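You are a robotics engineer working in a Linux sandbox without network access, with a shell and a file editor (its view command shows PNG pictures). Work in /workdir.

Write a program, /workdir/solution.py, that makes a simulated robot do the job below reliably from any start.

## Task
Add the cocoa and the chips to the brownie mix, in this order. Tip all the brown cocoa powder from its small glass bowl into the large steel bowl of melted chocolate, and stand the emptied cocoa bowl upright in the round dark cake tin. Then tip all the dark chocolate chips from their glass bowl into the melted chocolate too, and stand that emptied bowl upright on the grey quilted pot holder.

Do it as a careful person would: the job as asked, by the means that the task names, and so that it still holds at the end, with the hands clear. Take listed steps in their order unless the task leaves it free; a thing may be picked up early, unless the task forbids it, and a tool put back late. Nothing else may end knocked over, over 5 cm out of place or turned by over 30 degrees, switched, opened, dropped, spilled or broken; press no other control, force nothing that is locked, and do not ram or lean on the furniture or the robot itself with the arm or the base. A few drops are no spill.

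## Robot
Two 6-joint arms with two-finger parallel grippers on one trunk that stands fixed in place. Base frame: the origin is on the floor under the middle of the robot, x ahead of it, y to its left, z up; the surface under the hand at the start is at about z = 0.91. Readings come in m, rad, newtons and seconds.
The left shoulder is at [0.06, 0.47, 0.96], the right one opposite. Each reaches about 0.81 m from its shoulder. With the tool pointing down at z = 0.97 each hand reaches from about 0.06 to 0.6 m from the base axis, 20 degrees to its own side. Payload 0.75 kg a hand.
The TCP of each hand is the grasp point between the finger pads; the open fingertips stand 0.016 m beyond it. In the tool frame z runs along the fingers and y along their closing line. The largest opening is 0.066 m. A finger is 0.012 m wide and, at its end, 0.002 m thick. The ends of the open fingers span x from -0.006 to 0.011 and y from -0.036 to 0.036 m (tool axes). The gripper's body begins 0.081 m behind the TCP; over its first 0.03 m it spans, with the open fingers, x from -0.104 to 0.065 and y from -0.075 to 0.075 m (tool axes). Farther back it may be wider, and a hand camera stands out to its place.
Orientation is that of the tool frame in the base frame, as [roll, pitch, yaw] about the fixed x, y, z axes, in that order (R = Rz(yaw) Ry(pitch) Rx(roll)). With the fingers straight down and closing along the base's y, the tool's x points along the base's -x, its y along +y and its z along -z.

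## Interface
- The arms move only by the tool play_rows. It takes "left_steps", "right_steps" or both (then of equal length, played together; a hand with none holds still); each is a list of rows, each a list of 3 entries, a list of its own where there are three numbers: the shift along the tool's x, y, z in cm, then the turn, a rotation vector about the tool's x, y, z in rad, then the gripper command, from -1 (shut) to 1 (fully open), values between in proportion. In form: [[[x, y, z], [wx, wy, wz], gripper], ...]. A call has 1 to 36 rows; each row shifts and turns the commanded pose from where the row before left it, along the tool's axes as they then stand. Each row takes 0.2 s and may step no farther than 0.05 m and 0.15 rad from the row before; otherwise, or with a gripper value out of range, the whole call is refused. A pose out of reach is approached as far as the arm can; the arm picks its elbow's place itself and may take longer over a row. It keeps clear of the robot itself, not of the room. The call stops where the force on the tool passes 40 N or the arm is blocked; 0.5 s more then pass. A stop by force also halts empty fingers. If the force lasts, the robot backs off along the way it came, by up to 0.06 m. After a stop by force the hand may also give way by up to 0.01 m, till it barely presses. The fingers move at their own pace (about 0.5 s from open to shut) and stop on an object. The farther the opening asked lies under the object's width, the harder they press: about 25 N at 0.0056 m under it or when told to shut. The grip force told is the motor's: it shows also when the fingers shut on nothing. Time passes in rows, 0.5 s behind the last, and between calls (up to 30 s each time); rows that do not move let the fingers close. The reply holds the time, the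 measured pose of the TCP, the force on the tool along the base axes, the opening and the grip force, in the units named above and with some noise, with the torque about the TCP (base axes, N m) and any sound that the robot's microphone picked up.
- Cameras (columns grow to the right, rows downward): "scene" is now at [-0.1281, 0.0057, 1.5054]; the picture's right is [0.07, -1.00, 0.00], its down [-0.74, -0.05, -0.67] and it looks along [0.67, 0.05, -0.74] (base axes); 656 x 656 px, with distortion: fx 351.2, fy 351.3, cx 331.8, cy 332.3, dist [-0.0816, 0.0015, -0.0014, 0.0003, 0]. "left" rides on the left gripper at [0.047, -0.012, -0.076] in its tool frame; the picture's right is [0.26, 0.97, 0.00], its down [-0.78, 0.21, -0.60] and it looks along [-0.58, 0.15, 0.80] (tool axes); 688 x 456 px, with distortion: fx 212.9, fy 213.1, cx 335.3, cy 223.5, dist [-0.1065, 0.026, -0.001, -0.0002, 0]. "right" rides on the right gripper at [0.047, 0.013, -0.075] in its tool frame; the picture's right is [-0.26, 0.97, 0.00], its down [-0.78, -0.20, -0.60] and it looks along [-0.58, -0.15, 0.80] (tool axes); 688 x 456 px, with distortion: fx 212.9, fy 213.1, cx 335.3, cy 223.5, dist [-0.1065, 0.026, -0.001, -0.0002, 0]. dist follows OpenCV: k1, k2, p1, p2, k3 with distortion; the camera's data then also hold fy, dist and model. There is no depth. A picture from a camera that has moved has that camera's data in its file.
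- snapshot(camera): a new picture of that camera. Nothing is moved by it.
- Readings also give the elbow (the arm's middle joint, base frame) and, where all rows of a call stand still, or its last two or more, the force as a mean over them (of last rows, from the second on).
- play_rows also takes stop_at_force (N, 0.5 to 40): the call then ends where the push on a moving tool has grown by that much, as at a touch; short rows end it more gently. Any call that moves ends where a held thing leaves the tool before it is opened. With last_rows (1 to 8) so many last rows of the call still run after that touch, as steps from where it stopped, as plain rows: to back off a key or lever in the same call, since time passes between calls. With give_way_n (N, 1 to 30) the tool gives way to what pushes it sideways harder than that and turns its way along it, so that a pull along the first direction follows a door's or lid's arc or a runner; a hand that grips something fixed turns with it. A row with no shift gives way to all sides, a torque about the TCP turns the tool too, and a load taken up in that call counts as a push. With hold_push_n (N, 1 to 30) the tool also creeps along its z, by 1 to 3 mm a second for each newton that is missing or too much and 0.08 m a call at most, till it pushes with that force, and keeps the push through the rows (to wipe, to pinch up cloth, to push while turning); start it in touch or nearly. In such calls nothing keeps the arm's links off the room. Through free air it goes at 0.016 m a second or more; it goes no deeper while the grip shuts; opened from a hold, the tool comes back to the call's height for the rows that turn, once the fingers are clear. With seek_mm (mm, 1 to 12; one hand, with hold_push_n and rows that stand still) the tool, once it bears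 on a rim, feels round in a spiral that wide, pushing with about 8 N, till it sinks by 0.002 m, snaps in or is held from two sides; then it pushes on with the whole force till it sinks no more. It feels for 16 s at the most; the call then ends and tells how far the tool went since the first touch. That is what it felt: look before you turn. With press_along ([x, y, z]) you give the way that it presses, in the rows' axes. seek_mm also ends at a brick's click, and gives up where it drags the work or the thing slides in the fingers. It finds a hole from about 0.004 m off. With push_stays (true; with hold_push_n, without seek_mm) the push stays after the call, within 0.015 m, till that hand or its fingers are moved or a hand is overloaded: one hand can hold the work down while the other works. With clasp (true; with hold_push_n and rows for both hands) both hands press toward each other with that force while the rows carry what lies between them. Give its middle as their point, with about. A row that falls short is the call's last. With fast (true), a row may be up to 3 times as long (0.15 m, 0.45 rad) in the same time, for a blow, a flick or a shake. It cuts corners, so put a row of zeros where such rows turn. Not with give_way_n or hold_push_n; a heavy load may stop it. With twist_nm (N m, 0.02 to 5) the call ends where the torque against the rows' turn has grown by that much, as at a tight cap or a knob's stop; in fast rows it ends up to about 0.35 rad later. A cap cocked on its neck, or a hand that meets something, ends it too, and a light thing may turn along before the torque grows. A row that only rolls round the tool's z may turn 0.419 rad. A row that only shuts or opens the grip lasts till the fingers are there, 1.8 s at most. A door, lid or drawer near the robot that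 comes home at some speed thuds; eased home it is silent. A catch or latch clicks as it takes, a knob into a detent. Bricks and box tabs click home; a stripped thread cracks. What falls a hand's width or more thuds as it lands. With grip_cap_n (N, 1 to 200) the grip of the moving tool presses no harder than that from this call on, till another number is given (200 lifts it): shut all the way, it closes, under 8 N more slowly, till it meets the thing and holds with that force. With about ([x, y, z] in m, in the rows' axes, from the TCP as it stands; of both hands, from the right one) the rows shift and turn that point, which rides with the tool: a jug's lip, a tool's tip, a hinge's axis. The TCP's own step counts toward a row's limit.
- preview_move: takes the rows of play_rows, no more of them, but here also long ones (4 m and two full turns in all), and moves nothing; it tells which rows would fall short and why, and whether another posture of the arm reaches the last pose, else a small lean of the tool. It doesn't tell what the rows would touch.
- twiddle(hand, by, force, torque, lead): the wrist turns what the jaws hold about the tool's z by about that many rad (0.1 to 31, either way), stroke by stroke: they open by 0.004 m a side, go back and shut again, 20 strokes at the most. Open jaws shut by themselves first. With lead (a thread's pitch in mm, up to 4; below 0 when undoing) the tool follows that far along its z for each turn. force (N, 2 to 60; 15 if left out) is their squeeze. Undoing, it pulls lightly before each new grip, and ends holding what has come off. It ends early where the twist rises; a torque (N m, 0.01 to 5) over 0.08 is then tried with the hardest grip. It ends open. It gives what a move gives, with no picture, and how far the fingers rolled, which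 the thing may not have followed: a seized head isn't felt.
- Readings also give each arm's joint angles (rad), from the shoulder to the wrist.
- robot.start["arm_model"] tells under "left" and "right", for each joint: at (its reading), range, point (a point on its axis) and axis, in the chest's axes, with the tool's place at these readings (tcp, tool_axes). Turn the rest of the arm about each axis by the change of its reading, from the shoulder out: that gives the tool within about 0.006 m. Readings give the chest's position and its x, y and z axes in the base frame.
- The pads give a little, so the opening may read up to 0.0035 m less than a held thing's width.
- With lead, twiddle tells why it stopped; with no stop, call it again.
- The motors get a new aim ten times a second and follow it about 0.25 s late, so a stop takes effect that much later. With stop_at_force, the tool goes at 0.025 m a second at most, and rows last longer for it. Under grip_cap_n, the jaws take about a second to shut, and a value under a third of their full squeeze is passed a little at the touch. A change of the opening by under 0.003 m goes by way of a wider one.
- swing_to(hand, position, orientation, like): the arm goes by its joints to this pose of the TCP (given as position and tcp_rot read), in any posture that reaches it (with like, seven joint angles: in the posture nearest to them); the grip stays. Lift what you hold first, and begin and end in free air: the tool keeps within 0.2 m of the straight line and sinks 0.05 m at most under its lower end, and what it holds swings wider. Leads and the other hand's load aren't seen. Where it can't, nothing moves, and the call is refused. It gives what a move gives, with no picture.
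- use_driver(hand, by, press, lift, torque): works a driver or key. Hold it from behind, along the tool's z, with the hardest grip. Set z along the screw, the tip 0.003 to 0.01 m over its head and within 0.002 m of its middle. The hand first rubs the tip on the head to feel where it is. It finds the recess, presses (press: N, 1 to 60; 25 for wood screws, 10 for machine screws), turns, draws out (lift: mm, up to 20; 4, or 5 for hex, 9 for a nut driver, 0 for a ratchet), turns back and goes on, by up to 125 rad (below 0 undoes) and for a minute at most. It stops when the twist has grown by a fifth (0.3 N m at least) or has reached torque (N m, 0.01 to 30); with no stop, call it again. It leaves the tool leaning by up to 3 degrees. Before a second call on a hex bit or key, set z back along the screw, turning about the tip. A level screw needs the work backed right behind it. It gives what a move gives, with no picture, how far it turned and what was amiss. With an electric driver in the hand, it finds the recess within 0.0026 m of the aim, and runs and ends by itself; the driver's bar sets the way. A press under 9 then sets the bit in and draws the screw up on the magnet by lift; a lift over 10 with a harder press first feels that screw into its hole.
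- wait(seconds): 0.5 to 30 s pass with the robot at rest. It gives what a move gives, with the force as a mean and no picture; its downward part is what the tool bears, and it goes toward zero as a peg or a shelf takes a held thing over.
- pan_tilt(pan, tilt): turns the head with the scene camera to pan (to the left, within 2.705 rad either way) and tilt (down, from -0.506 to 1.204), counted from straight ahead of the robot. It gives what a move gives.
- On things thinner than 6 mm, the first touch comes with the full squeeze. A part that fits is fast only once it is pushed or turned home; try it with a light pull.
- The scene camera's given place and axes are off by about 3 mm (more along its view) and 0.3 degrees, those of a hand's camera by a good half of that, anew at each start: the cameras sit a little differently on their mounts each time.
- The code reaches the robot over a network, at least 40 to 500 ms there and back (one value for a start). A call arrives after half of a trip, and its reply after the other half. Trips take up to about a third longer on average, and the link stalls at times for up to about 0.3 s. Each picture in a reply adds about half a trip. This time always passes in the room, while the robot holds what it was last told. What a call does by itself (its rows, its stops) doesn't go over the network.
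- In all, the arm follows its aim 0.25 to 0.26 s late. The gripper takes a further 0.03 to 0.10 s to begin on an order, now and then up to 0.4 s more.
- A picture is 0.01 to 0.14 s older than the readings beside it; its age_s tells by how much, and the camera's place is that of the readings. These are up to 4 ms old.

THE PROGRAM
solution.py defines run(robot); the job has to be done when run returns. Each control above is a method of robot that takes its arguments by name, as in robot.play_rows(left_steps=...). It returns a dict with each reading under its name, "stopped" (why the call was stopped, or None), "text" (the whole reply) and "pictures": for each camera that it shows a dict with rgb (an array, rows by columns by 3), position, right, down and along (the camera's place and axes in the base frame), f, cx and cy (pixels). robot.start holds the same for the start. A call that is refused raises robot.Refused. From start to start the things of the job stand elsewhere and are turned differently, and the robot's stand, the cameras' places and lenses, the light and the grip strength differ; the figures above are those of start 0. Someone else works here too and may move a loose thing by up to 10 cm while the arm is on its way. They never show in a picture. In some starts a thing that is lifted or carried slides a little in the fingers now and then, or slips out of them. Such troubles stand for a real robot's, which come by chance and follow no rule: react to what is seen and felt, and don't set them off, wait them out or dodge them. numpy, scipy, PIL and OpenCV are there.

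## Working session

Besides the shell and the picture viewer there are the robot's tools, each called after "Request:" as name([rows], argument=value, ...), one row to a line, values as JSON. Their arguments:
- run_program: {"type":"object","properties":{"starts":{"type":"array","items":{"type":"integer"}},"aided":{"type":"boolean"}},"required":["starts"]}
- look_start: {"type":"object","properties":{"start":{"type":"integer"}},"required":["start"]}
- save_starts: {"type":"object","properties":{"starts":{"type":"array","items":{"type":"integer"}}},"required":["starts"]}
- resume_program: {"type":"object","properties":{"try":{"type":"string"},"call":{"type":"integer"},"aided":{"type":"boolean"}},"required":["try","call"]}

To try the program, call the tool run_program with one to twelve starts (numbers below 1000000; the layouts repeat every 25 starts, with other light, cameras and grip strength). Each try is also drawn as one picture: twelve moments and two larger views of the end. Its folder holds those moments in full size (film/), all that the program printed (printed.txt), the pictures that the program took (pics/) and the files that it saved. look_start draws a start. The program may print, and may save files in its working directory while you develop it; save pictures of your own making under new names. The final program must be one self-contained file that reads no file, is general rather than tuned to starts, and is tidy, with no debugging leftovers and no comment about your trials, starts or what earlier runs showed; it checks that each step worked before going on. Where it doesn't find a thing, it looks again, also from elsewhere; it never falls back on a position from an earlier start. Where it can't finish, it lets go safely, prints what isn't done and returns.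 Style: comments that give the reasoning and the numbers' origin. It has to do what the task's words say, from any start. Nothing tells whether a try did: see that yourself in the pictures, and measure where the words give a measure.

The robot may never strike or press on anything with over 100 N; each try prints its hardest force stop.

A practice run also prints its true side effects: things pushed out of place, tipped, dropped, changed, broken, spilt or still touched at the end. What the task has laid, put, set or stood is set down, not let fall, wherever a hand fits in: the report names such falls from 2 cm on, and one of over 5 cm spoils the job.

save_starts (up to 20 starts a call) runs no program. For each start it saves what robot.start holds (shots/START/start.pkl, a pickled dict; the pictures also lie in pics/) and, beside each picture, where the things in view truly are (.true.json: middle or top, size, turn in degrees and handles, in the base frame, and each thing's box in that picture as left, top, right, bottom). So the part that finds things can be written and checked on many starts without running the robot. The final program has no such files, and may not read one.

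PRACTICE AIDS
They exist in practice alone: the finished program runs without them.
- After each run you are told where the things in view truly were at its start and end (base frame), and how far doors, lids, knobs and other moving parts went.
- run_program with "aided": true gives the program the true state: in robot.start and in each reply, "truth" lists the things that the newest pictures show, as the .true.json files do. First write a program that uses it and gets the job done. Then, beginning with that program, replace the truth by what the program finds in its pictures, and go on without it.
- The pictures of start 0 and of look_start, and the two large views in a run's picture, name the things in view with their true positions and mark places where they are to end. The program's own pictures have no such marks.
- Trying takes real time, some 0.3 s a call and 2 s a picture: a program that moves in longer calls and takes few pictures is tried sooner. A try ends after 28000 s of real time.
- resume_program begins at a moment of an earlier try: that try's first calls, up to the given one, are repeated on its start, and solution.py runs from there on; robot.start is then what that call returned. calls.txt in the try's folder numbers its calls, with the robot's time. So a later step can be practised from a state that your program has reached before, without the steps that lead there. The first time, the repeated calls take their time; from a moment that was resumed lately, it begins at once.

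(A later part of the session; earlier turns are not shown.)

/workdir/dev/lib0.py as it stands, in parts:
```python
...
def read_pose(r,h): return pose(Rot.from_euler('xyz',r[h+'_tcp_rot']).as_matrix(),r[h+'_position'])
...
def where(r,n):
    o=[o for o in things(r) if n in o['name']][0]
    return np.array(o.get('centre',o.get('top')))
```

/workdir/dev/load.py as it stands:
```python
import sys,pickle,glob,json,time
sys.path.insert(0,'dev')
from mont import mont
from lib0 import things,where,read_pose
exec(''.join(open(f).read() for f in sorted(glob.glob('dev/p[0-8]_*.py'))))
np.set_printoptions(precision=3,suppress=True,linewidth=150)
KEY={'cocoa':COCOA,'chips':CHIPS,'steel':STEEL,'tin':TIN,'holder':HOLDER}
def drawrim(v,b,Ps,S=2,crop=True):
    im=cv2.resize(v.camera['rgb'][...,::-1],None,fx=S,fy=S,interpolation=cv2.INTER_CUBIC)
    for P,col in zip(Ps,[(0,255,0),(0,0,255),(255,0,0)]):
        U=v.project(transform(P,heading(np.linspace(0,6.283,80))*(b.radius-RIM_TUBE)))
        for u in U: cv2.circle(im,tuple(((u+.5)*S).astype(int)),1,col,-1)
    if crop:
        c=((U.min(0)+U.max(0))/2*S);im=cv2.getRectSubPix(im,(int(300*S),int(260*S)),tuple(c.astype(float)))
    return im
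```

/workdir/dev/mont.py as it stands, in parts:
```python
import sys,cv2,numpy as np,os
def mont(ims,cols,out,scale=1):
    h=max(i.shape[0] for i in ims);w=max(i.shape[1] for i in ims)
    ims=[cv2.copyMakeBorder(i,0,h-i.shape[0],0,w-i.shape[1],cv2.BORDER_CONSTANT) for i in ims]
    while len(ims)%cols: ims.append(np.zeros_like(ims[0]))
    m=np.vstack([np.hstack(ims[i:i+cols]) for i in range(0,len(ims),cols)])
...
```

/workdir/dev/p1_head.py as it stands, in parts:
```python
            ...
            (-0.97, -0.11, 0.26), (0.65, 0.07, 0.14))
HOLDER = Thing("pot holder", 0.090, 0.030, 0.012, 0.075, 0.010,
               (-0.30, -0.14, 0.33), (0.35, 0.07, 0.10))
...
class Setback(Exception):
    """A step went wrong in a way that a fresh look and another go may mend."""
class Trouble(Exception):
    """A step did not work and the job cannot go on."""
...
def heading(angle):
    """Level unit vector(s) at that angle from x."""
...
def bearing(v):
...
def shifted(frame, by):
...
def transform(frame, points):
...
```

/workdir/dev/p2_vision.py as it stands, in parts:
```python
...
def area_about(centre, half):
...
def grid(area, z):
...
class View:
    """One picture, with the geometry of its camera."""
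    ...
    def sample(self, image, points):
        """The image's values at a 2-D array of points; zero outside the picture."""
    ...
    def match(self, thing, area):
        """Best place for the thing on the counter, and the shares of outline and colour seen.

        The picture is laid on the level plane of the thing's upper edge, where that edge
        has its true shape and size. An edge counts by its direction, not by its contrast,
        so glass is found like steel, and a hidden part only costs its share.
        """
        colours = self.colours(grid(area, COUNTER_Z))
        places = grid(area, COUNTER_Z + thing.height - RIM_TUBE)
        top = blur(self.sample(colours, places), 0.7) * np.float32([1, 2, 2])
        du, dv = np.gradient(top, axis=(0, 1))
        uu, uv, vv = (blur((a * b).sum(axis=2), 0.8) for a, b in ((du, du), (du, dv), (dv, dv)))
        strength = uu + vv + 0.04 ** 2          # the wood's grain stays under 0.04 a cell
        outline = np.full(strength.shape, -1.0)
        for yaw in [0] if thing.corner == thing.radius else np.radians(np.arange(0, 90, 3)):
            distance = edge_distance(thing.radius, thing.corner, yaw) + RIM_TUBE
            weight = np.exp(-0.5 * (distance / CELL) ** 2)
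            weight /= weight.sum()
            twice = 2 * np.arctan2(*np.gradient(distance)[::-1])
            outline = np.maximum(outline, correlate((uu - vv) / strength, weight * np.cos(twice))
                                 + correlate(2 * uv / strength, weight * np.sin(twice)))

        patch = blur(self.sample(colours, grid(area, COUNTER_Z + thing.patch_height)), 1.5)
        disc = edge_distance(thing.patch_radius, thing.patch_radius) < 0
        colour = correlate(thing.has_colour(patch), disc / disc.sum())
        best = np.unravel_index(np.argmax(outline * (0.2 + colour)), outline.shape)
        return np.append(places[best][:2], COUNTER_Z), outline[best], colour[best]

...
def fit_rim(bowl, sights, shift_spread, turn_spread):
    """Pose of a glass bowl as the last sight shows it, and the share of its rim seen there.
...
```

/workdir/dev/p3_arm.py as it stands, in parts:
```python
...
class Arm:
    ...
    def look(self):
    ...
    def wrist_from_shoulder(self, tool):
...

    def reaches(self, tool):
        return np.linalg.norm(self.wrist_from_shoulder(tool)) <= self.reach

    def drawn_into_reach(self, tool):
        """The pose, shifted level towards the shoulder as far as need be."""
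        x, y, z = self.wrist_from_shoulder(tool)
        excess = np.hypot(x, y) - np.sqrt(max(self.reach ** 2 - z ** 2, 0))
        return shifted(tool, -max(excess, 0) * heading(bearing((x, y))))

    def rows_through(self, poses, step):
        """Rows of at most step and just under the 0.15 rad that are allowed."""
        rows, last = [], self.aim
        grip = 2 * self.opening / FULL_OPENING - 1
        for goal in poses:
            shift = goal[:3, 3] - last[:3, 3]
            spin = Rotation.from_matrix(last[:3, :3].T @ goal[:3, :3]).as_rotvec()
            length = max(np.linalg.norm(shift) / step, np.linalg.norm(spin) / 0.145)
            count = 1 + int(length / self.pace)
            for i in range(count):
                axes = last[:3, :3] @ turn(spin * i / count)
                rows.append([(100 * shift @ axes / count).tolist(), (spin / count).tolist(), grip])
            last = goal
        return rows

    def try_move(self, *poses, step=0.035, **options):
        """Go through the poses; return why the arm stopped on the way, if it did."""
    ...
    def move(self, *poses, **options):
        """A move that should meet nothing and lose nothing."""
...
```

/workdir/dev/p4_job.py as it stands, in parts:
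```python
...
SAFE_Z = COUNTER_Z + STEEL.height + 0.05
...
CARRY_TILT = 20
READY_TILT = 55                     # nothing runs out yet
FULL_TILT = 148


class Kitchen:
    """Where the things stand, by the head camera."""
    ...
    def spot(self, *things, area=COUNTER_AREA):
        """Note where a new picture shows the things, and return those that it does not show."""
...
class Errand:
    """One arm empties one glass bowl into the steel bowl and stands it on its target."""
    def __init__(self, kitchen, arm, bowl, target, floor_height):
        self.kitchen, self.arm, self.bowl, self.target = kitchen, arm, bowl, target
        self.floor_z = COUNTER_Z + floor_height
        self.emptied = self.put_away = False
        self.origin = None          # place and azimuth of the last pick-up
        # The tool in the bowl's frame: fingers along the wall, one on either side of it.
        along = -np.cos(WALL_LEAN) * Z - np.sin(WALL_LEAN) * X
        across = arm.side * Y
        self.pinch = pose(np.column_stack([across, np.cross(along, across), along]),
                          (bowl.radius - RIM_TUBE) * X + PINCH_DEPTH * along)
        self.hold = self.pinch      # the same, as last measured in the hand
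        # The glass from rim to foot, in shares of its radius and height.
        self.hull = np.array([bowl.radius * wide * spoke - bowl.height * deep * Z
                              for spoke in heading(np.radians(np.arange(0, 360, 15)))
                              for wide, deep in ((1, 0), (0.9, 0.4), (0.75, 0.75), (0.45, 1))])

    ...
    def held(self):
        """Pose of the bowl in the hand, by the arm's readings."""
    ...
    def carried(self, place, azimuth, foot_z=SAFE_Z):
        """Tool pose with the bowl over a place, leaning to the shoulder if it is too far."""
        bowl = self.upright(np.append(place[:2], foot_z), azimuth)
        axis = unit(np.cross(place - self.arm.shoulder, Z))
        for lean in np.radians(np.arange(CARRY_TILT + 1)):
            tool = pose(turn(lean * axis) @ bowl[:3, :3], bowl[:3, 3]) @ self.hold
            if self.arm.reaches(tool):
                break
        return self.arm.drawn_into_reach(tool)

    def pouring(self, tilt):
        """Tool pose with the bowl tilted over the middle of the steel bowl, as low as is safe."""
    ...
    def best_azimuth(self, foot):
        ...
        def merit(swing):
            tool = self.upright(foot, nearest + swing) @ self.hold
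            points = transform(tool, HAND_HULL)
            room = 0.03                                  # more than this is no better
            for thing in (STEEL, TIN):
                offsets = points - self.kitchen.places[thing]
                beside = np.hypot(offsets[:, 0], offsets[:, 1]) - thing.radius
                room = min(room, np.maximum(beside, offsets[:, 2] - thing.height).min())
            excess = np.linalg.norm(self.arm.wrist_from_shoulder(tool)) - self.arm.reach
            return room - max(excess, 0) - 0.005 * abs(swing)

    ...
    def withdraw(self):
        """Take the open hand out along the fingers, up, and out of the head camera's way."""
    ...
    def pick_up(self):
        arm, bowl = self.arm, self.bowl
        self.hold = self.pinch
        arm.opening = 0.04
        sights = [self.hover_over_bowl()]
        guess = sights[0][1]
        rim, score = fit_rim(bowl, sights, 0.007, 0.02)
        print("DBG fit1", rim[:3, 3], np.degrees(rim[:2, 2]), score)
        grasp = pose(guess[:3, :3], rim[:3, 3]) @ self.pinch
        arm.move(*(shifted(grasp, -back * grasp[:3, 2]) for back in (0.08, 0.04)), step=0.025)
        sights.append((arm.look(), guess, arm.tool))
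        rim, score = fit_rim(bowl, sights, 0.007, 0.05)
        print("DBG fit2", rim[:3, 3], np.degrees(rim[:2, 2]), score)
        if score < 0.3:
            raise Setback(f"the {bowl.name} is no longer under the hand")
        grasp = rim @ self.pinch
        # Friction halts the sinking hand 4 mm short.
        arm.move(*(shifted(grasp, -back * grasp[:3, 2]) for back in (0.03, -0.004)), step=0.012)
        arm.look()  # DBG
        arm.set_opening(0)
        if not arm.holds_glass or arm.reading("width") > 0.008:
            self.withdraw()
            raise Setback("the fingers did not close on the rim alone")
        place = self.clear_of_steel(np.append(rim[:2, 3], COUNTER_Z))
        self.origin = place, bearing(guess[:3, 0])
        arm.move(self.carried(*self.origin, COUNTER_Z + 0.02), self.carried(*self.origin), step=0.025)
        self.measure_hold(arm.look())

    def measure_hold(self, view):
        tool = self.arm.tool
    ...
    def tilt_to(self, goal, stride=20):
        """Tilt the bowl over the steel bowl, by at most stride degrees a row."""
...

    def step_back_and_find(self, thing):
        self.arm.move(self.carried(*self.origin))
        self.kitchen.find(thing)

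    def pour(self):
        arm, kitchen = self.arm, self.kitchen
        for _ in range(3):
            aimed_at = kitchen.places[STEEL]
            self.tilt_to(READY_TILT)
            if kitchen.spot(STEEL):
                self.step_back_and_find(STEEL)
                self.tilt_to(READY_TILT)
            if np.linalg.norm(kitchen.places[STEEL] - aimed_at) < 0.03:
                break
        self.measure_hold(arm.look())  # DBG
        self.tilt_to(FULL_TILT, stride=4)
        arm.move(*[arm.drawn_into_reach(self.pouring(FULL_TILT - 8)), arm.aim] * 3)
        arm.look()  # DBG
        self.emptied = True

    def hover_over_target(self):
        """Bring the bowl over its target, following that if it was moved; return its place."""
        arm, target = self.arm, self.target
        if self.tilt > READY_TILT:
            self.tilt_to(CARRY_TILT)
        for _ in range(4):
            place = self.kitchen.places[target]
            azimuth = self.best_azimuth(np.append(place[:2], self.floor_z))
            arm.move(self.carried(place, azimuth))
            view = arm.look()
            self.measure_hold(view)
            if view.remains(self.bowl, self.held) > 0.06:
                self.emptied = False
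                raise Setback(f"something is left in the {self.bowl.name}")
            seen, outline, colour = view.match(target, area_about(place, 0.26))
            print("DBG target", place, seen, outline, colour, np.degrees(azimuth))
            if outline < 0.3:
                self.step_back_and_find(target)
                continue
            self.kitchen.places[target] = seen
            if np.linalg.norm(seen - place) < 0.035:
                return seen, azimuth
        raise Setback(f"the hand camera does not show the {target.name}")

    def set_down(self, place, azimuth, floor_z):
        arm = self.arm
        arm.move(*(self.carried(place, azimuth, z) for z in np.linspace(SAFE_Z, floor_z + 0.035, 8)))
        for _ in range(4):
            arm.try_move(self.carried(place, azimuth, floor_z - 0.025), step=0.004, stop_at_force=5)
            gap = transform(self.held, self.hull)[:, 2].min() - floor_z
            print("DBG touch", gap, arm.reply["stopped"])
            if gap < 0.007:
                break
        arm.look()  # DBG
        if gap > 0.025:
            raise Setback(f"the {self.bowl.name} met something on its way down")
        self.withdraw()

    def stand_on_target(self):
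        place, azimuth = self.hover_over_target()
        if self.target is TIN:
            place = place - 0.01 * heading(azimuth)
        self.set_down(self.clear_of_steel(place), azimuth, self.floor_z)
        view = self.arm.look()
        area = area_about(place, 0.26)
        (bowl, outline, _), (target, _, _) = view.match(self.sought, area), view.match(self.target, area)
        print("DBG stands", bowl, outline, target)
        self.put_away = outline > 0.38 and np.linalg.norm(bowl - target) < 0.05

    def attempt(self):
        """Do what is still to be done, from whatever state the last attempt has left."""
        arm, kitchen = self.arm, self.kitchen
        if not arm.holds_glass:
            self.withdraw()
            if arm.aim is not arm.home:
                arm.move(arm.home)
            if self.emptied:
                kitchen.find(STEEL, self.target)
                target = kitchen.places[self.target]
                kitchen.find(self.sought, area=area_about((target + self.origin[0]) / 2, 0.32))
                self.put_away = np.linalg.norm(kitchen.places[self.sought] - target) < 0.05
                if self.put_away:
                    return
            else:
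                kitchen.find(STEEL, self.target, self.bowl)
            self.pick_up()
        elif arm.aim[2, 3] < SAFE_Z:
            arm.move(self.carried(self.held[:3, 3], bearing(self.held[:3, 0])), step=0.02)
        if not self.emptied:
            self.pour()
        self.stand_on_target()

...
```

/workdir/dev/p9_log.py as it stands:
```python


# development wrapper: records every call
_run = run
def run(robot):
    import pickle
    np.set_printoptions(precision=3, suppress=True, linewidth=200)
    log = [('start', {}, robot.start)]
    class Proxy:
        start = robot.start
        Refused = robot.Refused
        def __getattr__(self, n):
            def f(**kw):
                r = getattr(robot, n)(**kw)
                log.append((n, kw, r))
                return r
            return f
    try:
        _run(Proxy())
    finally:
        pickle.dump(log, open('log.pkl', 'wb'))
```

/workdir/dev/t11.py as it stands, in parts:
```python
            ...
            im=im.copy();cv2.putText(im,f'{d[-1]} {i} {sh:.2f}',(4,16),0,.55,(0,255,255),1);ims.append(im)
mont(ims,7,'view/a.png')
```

```bash
cd /workdir; python - <<'E'
def sub(f,a,b):
    s=open(f).read(); assert s.count(a)==1,(f,a); open(f,'w').write(s.replace(a,b))
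def between(f,a,b,new):
    s=open(f).read(); i=s.index(a); j=s.index(b,i); open(f,'w').write(s[:i]+new+s[j:])
J='dev/p4_job.py'
sub('dev/p2_vision.py','''        du, dv = np.gradient(top, axis=(0, 1))
''','''        in_picture = cv2.erode(self.sample(np.ones_like(colours), places), np.ones((7, 7)))
        du, dv = np.gradient(top, axis=(0, 1)) * in_picture
''')
between('dev/p3_arm.py','    def drawn_into_reach','    def rows_through','''    def shortfall(self, tool):
        """How far the pose must shift level towards the shoulder to be in reach."""
        x, y, z = self.wrist_from_shoulder(tool)
        return max(np.hypot(x, y) - np.sqrt(max(self.reach ** 2 - z ** 2, 0)), 0)

    def drawn_into_reach(self, tool, stretch=0.0):
        outward = heading(bearing(self.wrist_from_shoulder(tool)))
        return shifted(tool, -max(self.shortfall(tool) - stretch, 0) * outward)

''')
between('dev/p3_arm.py','    def reaches','    def shortfall','')
sub(J,'''        for lean in np.radians(np.arange(CARRY_TILT + 1)):''','''        for lean in np.radians(np.arange(30)):           # the bowl rights itself from this''')
sub(J,'if self.arm.reaches(tool):','if not self.arm.shortfall(tool):')
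sub(J,'''            excess = np.linalg.norm(self.arm.wrist_from_shoulder(tool)) - self.arm.reach
            return room - max(excess, 0) - 0.005 * abs(swing)''','''            return room - self.arm.shortfall(tool) - 0.005 * abs(swing)''')
sub(J,'FULL_TILT = 148\n','EMPTY_TILT = 128                    # all that is loose has run out\nFULL_TILT = 148                     # the floor overhangs, even if the wrist sags by 10\n')
between(J,'        self.measure_hold(arm.look())\n\n','    def step_back_and_find','''        if not self.sits_firmly(arm.look()) and not self.regripped:
            self.regripped = True
            self.set_down(*self.origin, COUNTER_Z)
            raise Setback("the rim does not sit well between the fingers")

    def sits_firmly(self, view):
        """Follow a slide of the bowl in the fingers; tell whether they still have a good hold."""
        tool, foot = self.arm.tool, -self.bowl.height * Z
        rim, score = fit_rim(self.bowl, [(view, self.held, tool)],
                             (0.003, 0.001, 0.004), (0.05, 0.08, 0.03))
        hold = np.linalg.inv(rim) @ tool
        slide = np.linalg.norm(transform(rim, foot) - transform(self.held, foot))
        print("DBG hold", round(score, 2), "slide", round(slide * 1e3), "depth", round(-hold[2, 3] * 1e3))
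        if score > 0.3 and slide > 0.02:
            self.hold = hold
        return score > 0.25 and hold[2, 3] < 0.006

    def tilt_through(self, *goals, stride=20):
        """Tilt the bowl over the steel bowl from goal to goal, by at most stride degrees a row."""
        arm = self.arm
        tilts = [max(self.tilt, CARRY_TILT)]
        for goal in goals:
            tilts += list(np.linspace(tilts[-1], goal, 2 + int(abs(goal - tilts[-1]) / stride))[1:])
        stretch = np.clip(arm.shortfall(self.pouring(90)) - 0.04, 0, 0.02)
        arm.move(*(arm.drawn_into_reach(self.pouring(tilt), stretch * (tilt > READY_TILT))
                   for tilt in tilts))

''')
between(J,'    def pour(self)','    def hover_over_target','''    def pour(self):
        arm, kitchen = self.arm, self.kitchen
        for _ in range(3):
            aimed_at = kitchen.places[STEEL]
            self.tilt_through(READY_TILT)
            if kitchen.spot(STEEL):
                self.step_back_and_find(STEEL)
                self.tilt_through(READY_TILT)
            if np.linalg.norm(kitchen.places[STEEL] - aimed_at) < 0.03:
                break
        if arm.shortfall(self.pouring(90)) > 0.125:
            raise Trouble("the steel bowl is too far away to pour into")
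        self.tilt_through(EMPTY_TILT, stride=2.4)
        arm.look()  # DBG
        self.tilt_through(FULL_TILT, FULL_TILT - 8, FULL_TILT, FULL_TILT - 8, FULL_TILT)
        self.emptied = True

''')
between(J,'    def set_down','    def stand_on_target','''    def set_down(self, place, azimuth, floor_z):
        arm = self.arm

        def gap():
            return transform(self.held, self.hull)[:, 2].min() - floor_z

        way = [self.carried(place, azimuth, z) for z in np.linspace(SAFE_Z, floor_z + 0.035, 8)]
        arm.move(*way)
        for _ in range(4):
            before = gap()
            arm.try_move(shifted(way[-1], -0.06 * Z), step=0.004, stop_at_force=5)
            print("DBG touch", round(gap() * 1e3), (arm.reply["stopped"] or "")[:18])
            if gap() > 0.007:
                arm.try_move(shifted(way[-1], -0.032 * Z), step=0.004)
            elif before - gap() < 0.003:
                break
        arm.look()  # DBG
        if gap() > 0.02:
            raise Setback(f"the {self.bowl.name} met something on its way down")
        self.withdraw()

    def rise(self):
        """Bring the held bowl upright and up to where it can be carried anywhere."""
        if self.tilt > READY_TILT:
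            self.tilt_through(CARRY_TILT)
        elif self.arm.aim[2, 3] < SAFE_Z:
            self.arm.move(self.carried(self.held[:3, 3], bearing(self.held[:3, 0])), step=0.02)

''')
sub(J,'''        if self.tilt > READY_TILT:
            self.tilt_to(CARRY_TILT)
        for _ in range(4):''','''        self.rise()
        for _ in range(4):''')
sub(J,'''            arm.move(self.carried(place, azimuth))
            view = arm.look()
            self.measure_hold(view)
''','''            over = self.carried(place, azimuth)
            arm.move(arm.drawn_into_reach(shifted(over, 0.04 * over[:3, 0])))
            view = arm.look()
            self.sits_firmly(view)
''')
sub(J,'''        elif arm.aim[2, 3] < SAFE_Z:
            arm.move(self.carried(self.held[:3, 3], bearing(self.held[:3, 0])), step=0.02)
        if not self.emptied:
''','''        if not self.emptied:
            self.rise()
''')
sub(J,'''                if self.tilt > READY_TILT:
                    self.tilt_to(CARRY_TILT)
''','''                self.rise()
''')
sub(J,'self.emptied = self.put_away = False','self.emptied = self.put_away = self.regripped = False')
sub('dev/p9_log.py','''_run = run
''','''_run = run
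_print = print
def print(*a):
    with open('dbg.txt', 'a') as f: _print(*a, file=f)
    if not str(a[0]).startswith('DBG'): _print(*a)
''')
E
grep -n "tilt_to\|measure_hold\|reaches" dev/p*.py; cat dev/p[0-9]_*.py > solution.py; python - <<'E'
exec(open('/workdir/dev/load.py').read())
log=pickle.load(open('runs/007_start10/log.pkl','rb'))
for i in(48,54):
    v=View(log[i][2]['pictures']['left']);print(v.match(HOLDER,area_about((.52,.27),.26)), read_pose(log[i-1][2],'left')[:3,0], v.position,v.axes[2])
E
```

```text
dev/p4_job.py:9:# round the rim from the fingers to the lowest spot: pouring sideways reaches farthest, and
(array([0.516, 0.268, 0.91 ]), np.float64(0.34007877111434937), np.float32(0.7679258)) [0.399 0.917 0.002] [0.449 0.348 1.178] [ 0.066 -0.655 -0.753]
(array([0.546, 0.25 , 0.91 ]), np.float64(0.4600161910057068), np.float32(0.9642615)) [0.4   0.916 0.007] [0.436 0.354 1.149] [ 0.074 -0.656 -0.751]
```

```bash
cd /workdir; python - <<'E'
exec(open('/workdir/dev/load.py').read())
ims=[]
for s,I in((10,(48,54)),(14,(45,51)),(5,(45,51))):
  log=pickle.load(open(f'runs/007_start{s}/log.pkl','rb'))
  for i in I:
    t=where(log[0][2],'pot holder')
    v=View(log[i][2]['pictures']['left']);A=area_about(t,.2);p,o,c=v.match(HOLDER,A)
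    im=cv2.resize(v.sample(v.camera['rgb'],grid(A,.92))[...,::-1],None,fx=2,fy=2)
    u=(p[:2]-[A[0][0],A[1][0]])/.001;cv2.circle(im,(int(u[1]),int(u[0])),88,(0,255,0),1);cv2.putText(im,'%d %.2f'%(s,o),(4,16),0,.6,(0,0,255),2);ims.append(im)
mont(ims,3,'view/a.png')
E
```

```text
(no output)
```

View /workdir/view/a.png

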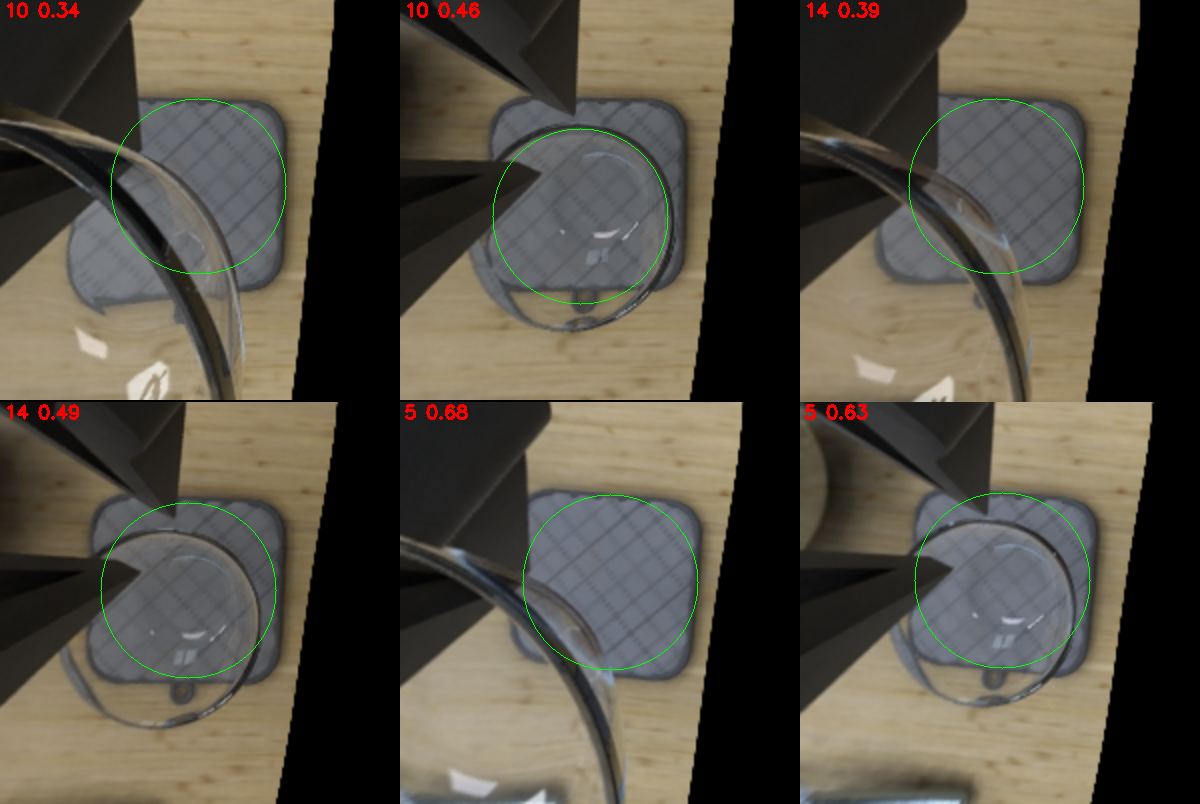

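```bash
cd /workdir; python - <<'E'
def sub(f,a,b):
    s=open(f).read(); assert s.count(a)==1,(f,a); open(f,'w').write(s.replace(a,b))
J='dev/p4_job.py'
sub(J,'''            over = self.carried(place, azimuth)
            arm.move(arm.drawn_into_reach(shifted(over, 0.04 * over[:3, 0])))
''','''            arm.move(self.carried(place, azimuth))
''')
sub(J,'''            if outline < 0.3:
                self.step''','''            if outline < 0.22 or colour < 0.5:
                self.step''')
E
cat > dev/inject.py <<'E'
# development only: falsifies the program's own perception to exercise its recovery paths
_run2 = run
def run(robot):
    key = [round(float(v), 3) for v in robot.start["pictures"]["scene"]["position"]]
    mode = min(MODES, key=lambda m: np.abs(np.subtract(m[0], key)).sum())[1]
    print("mode", mode)
    spot = Kitchen.spot
    offs = dict(mode.get('off', {}))
    def spot2(self, *things, **kw):
        m = spot(self, *things, **kw)
        for t in things:
            if t.name in offs and t not in m:
                self.places[t] = self.places[t] + [*offs.pop(t.name), 0]
        if things == (STEEL,) and mode.pop('hide', 0): return [STEEL]
        if len(things) == 3 and mode.pop('pan', 0): return list(things)
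        return m
    Kitchen.spot = spot2
    if mode.get('regrip'):
        sf = Errand.sits_firmly
        Errand.sits_firmly = lambda s, v: sf(s, v) and False
    if mode.get('remains'):
        rm = View.remains; seen = set()
        def rm2(s, b, f):
            r = rm(s, b, f) if b in seen else 1; seen.add(b); return r
        View.remains = rm2
    if mode.get('misplace'):
        sd = Errand.set_down
        def sd2(s, p, a, f):
            if s.bowl is CHIPS and 'misplace' in mode: p = p + [*mode.pop('misplace'), 0]
            sd(s, p, a, f)
        Errand.set_down = sd2
    if mode.get('trouble'):
        po = Errand.pour
        def po2(s):
            if s.bowl is CHIPS: s.tilt_through(READY_TILT); raise Trouble('test')
            po(s)
        Errand.pour = po2
    if mode.get('miss'):
        global fit_rim
        fr = fit_rim; done = set()
        def fr2(b, sights, *a):
            r, sc = fr(b, sights, *a)
            if len(sights) == 2 and b not in done:
                done.add(b); r = shifted(r, 0.05 * r[:3, 0])
            return r, sc
        fit_rim = fr2
    _run2(robot)
E
cat > dev/mk_inject.py <<'E'
import pickle,glob
def mk(M):
    modes=[([round(float(v),3) for v in pickle.load(open(f'shots/{s}/start.pkl','rb'))['pictures']['scene']['position']],m) for s,m in M.items()]
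    open('solution.py','w').write(''.join(open(f).read() for f in sorted(glob.glob('dev/p[0-9]_*.py')))+f'MODES={modes!r}\n'+open('dev/inject.py').read())
E
python - <<'E'
exec(open('dev/mk_inject.py').read())
def off(a,b): return {'off':{'cocoa bowl':a,'chips bowl':(a[0],-a[1]),'cake tin':b,'pot holder':(b[0],-b[1])}}
mk({25:off((.1,0),(-.1,0)),26:off((-.1,0),(0,-.1)),27:off((0,.1),(.1,0)),28:off((0,-.1),(0,.1)),29:{'off':{'steel bowl':(.07,.07)},'hide':1},30:{'regrip':1},31:{'remains':1,'pan':1},32:{},33:{'misplace':(-.085,.02)},34:{'misplace':(-.16,.04)},35:{'trouble':1},36:{'miss':1}})
E
```

```text
(no output)
```

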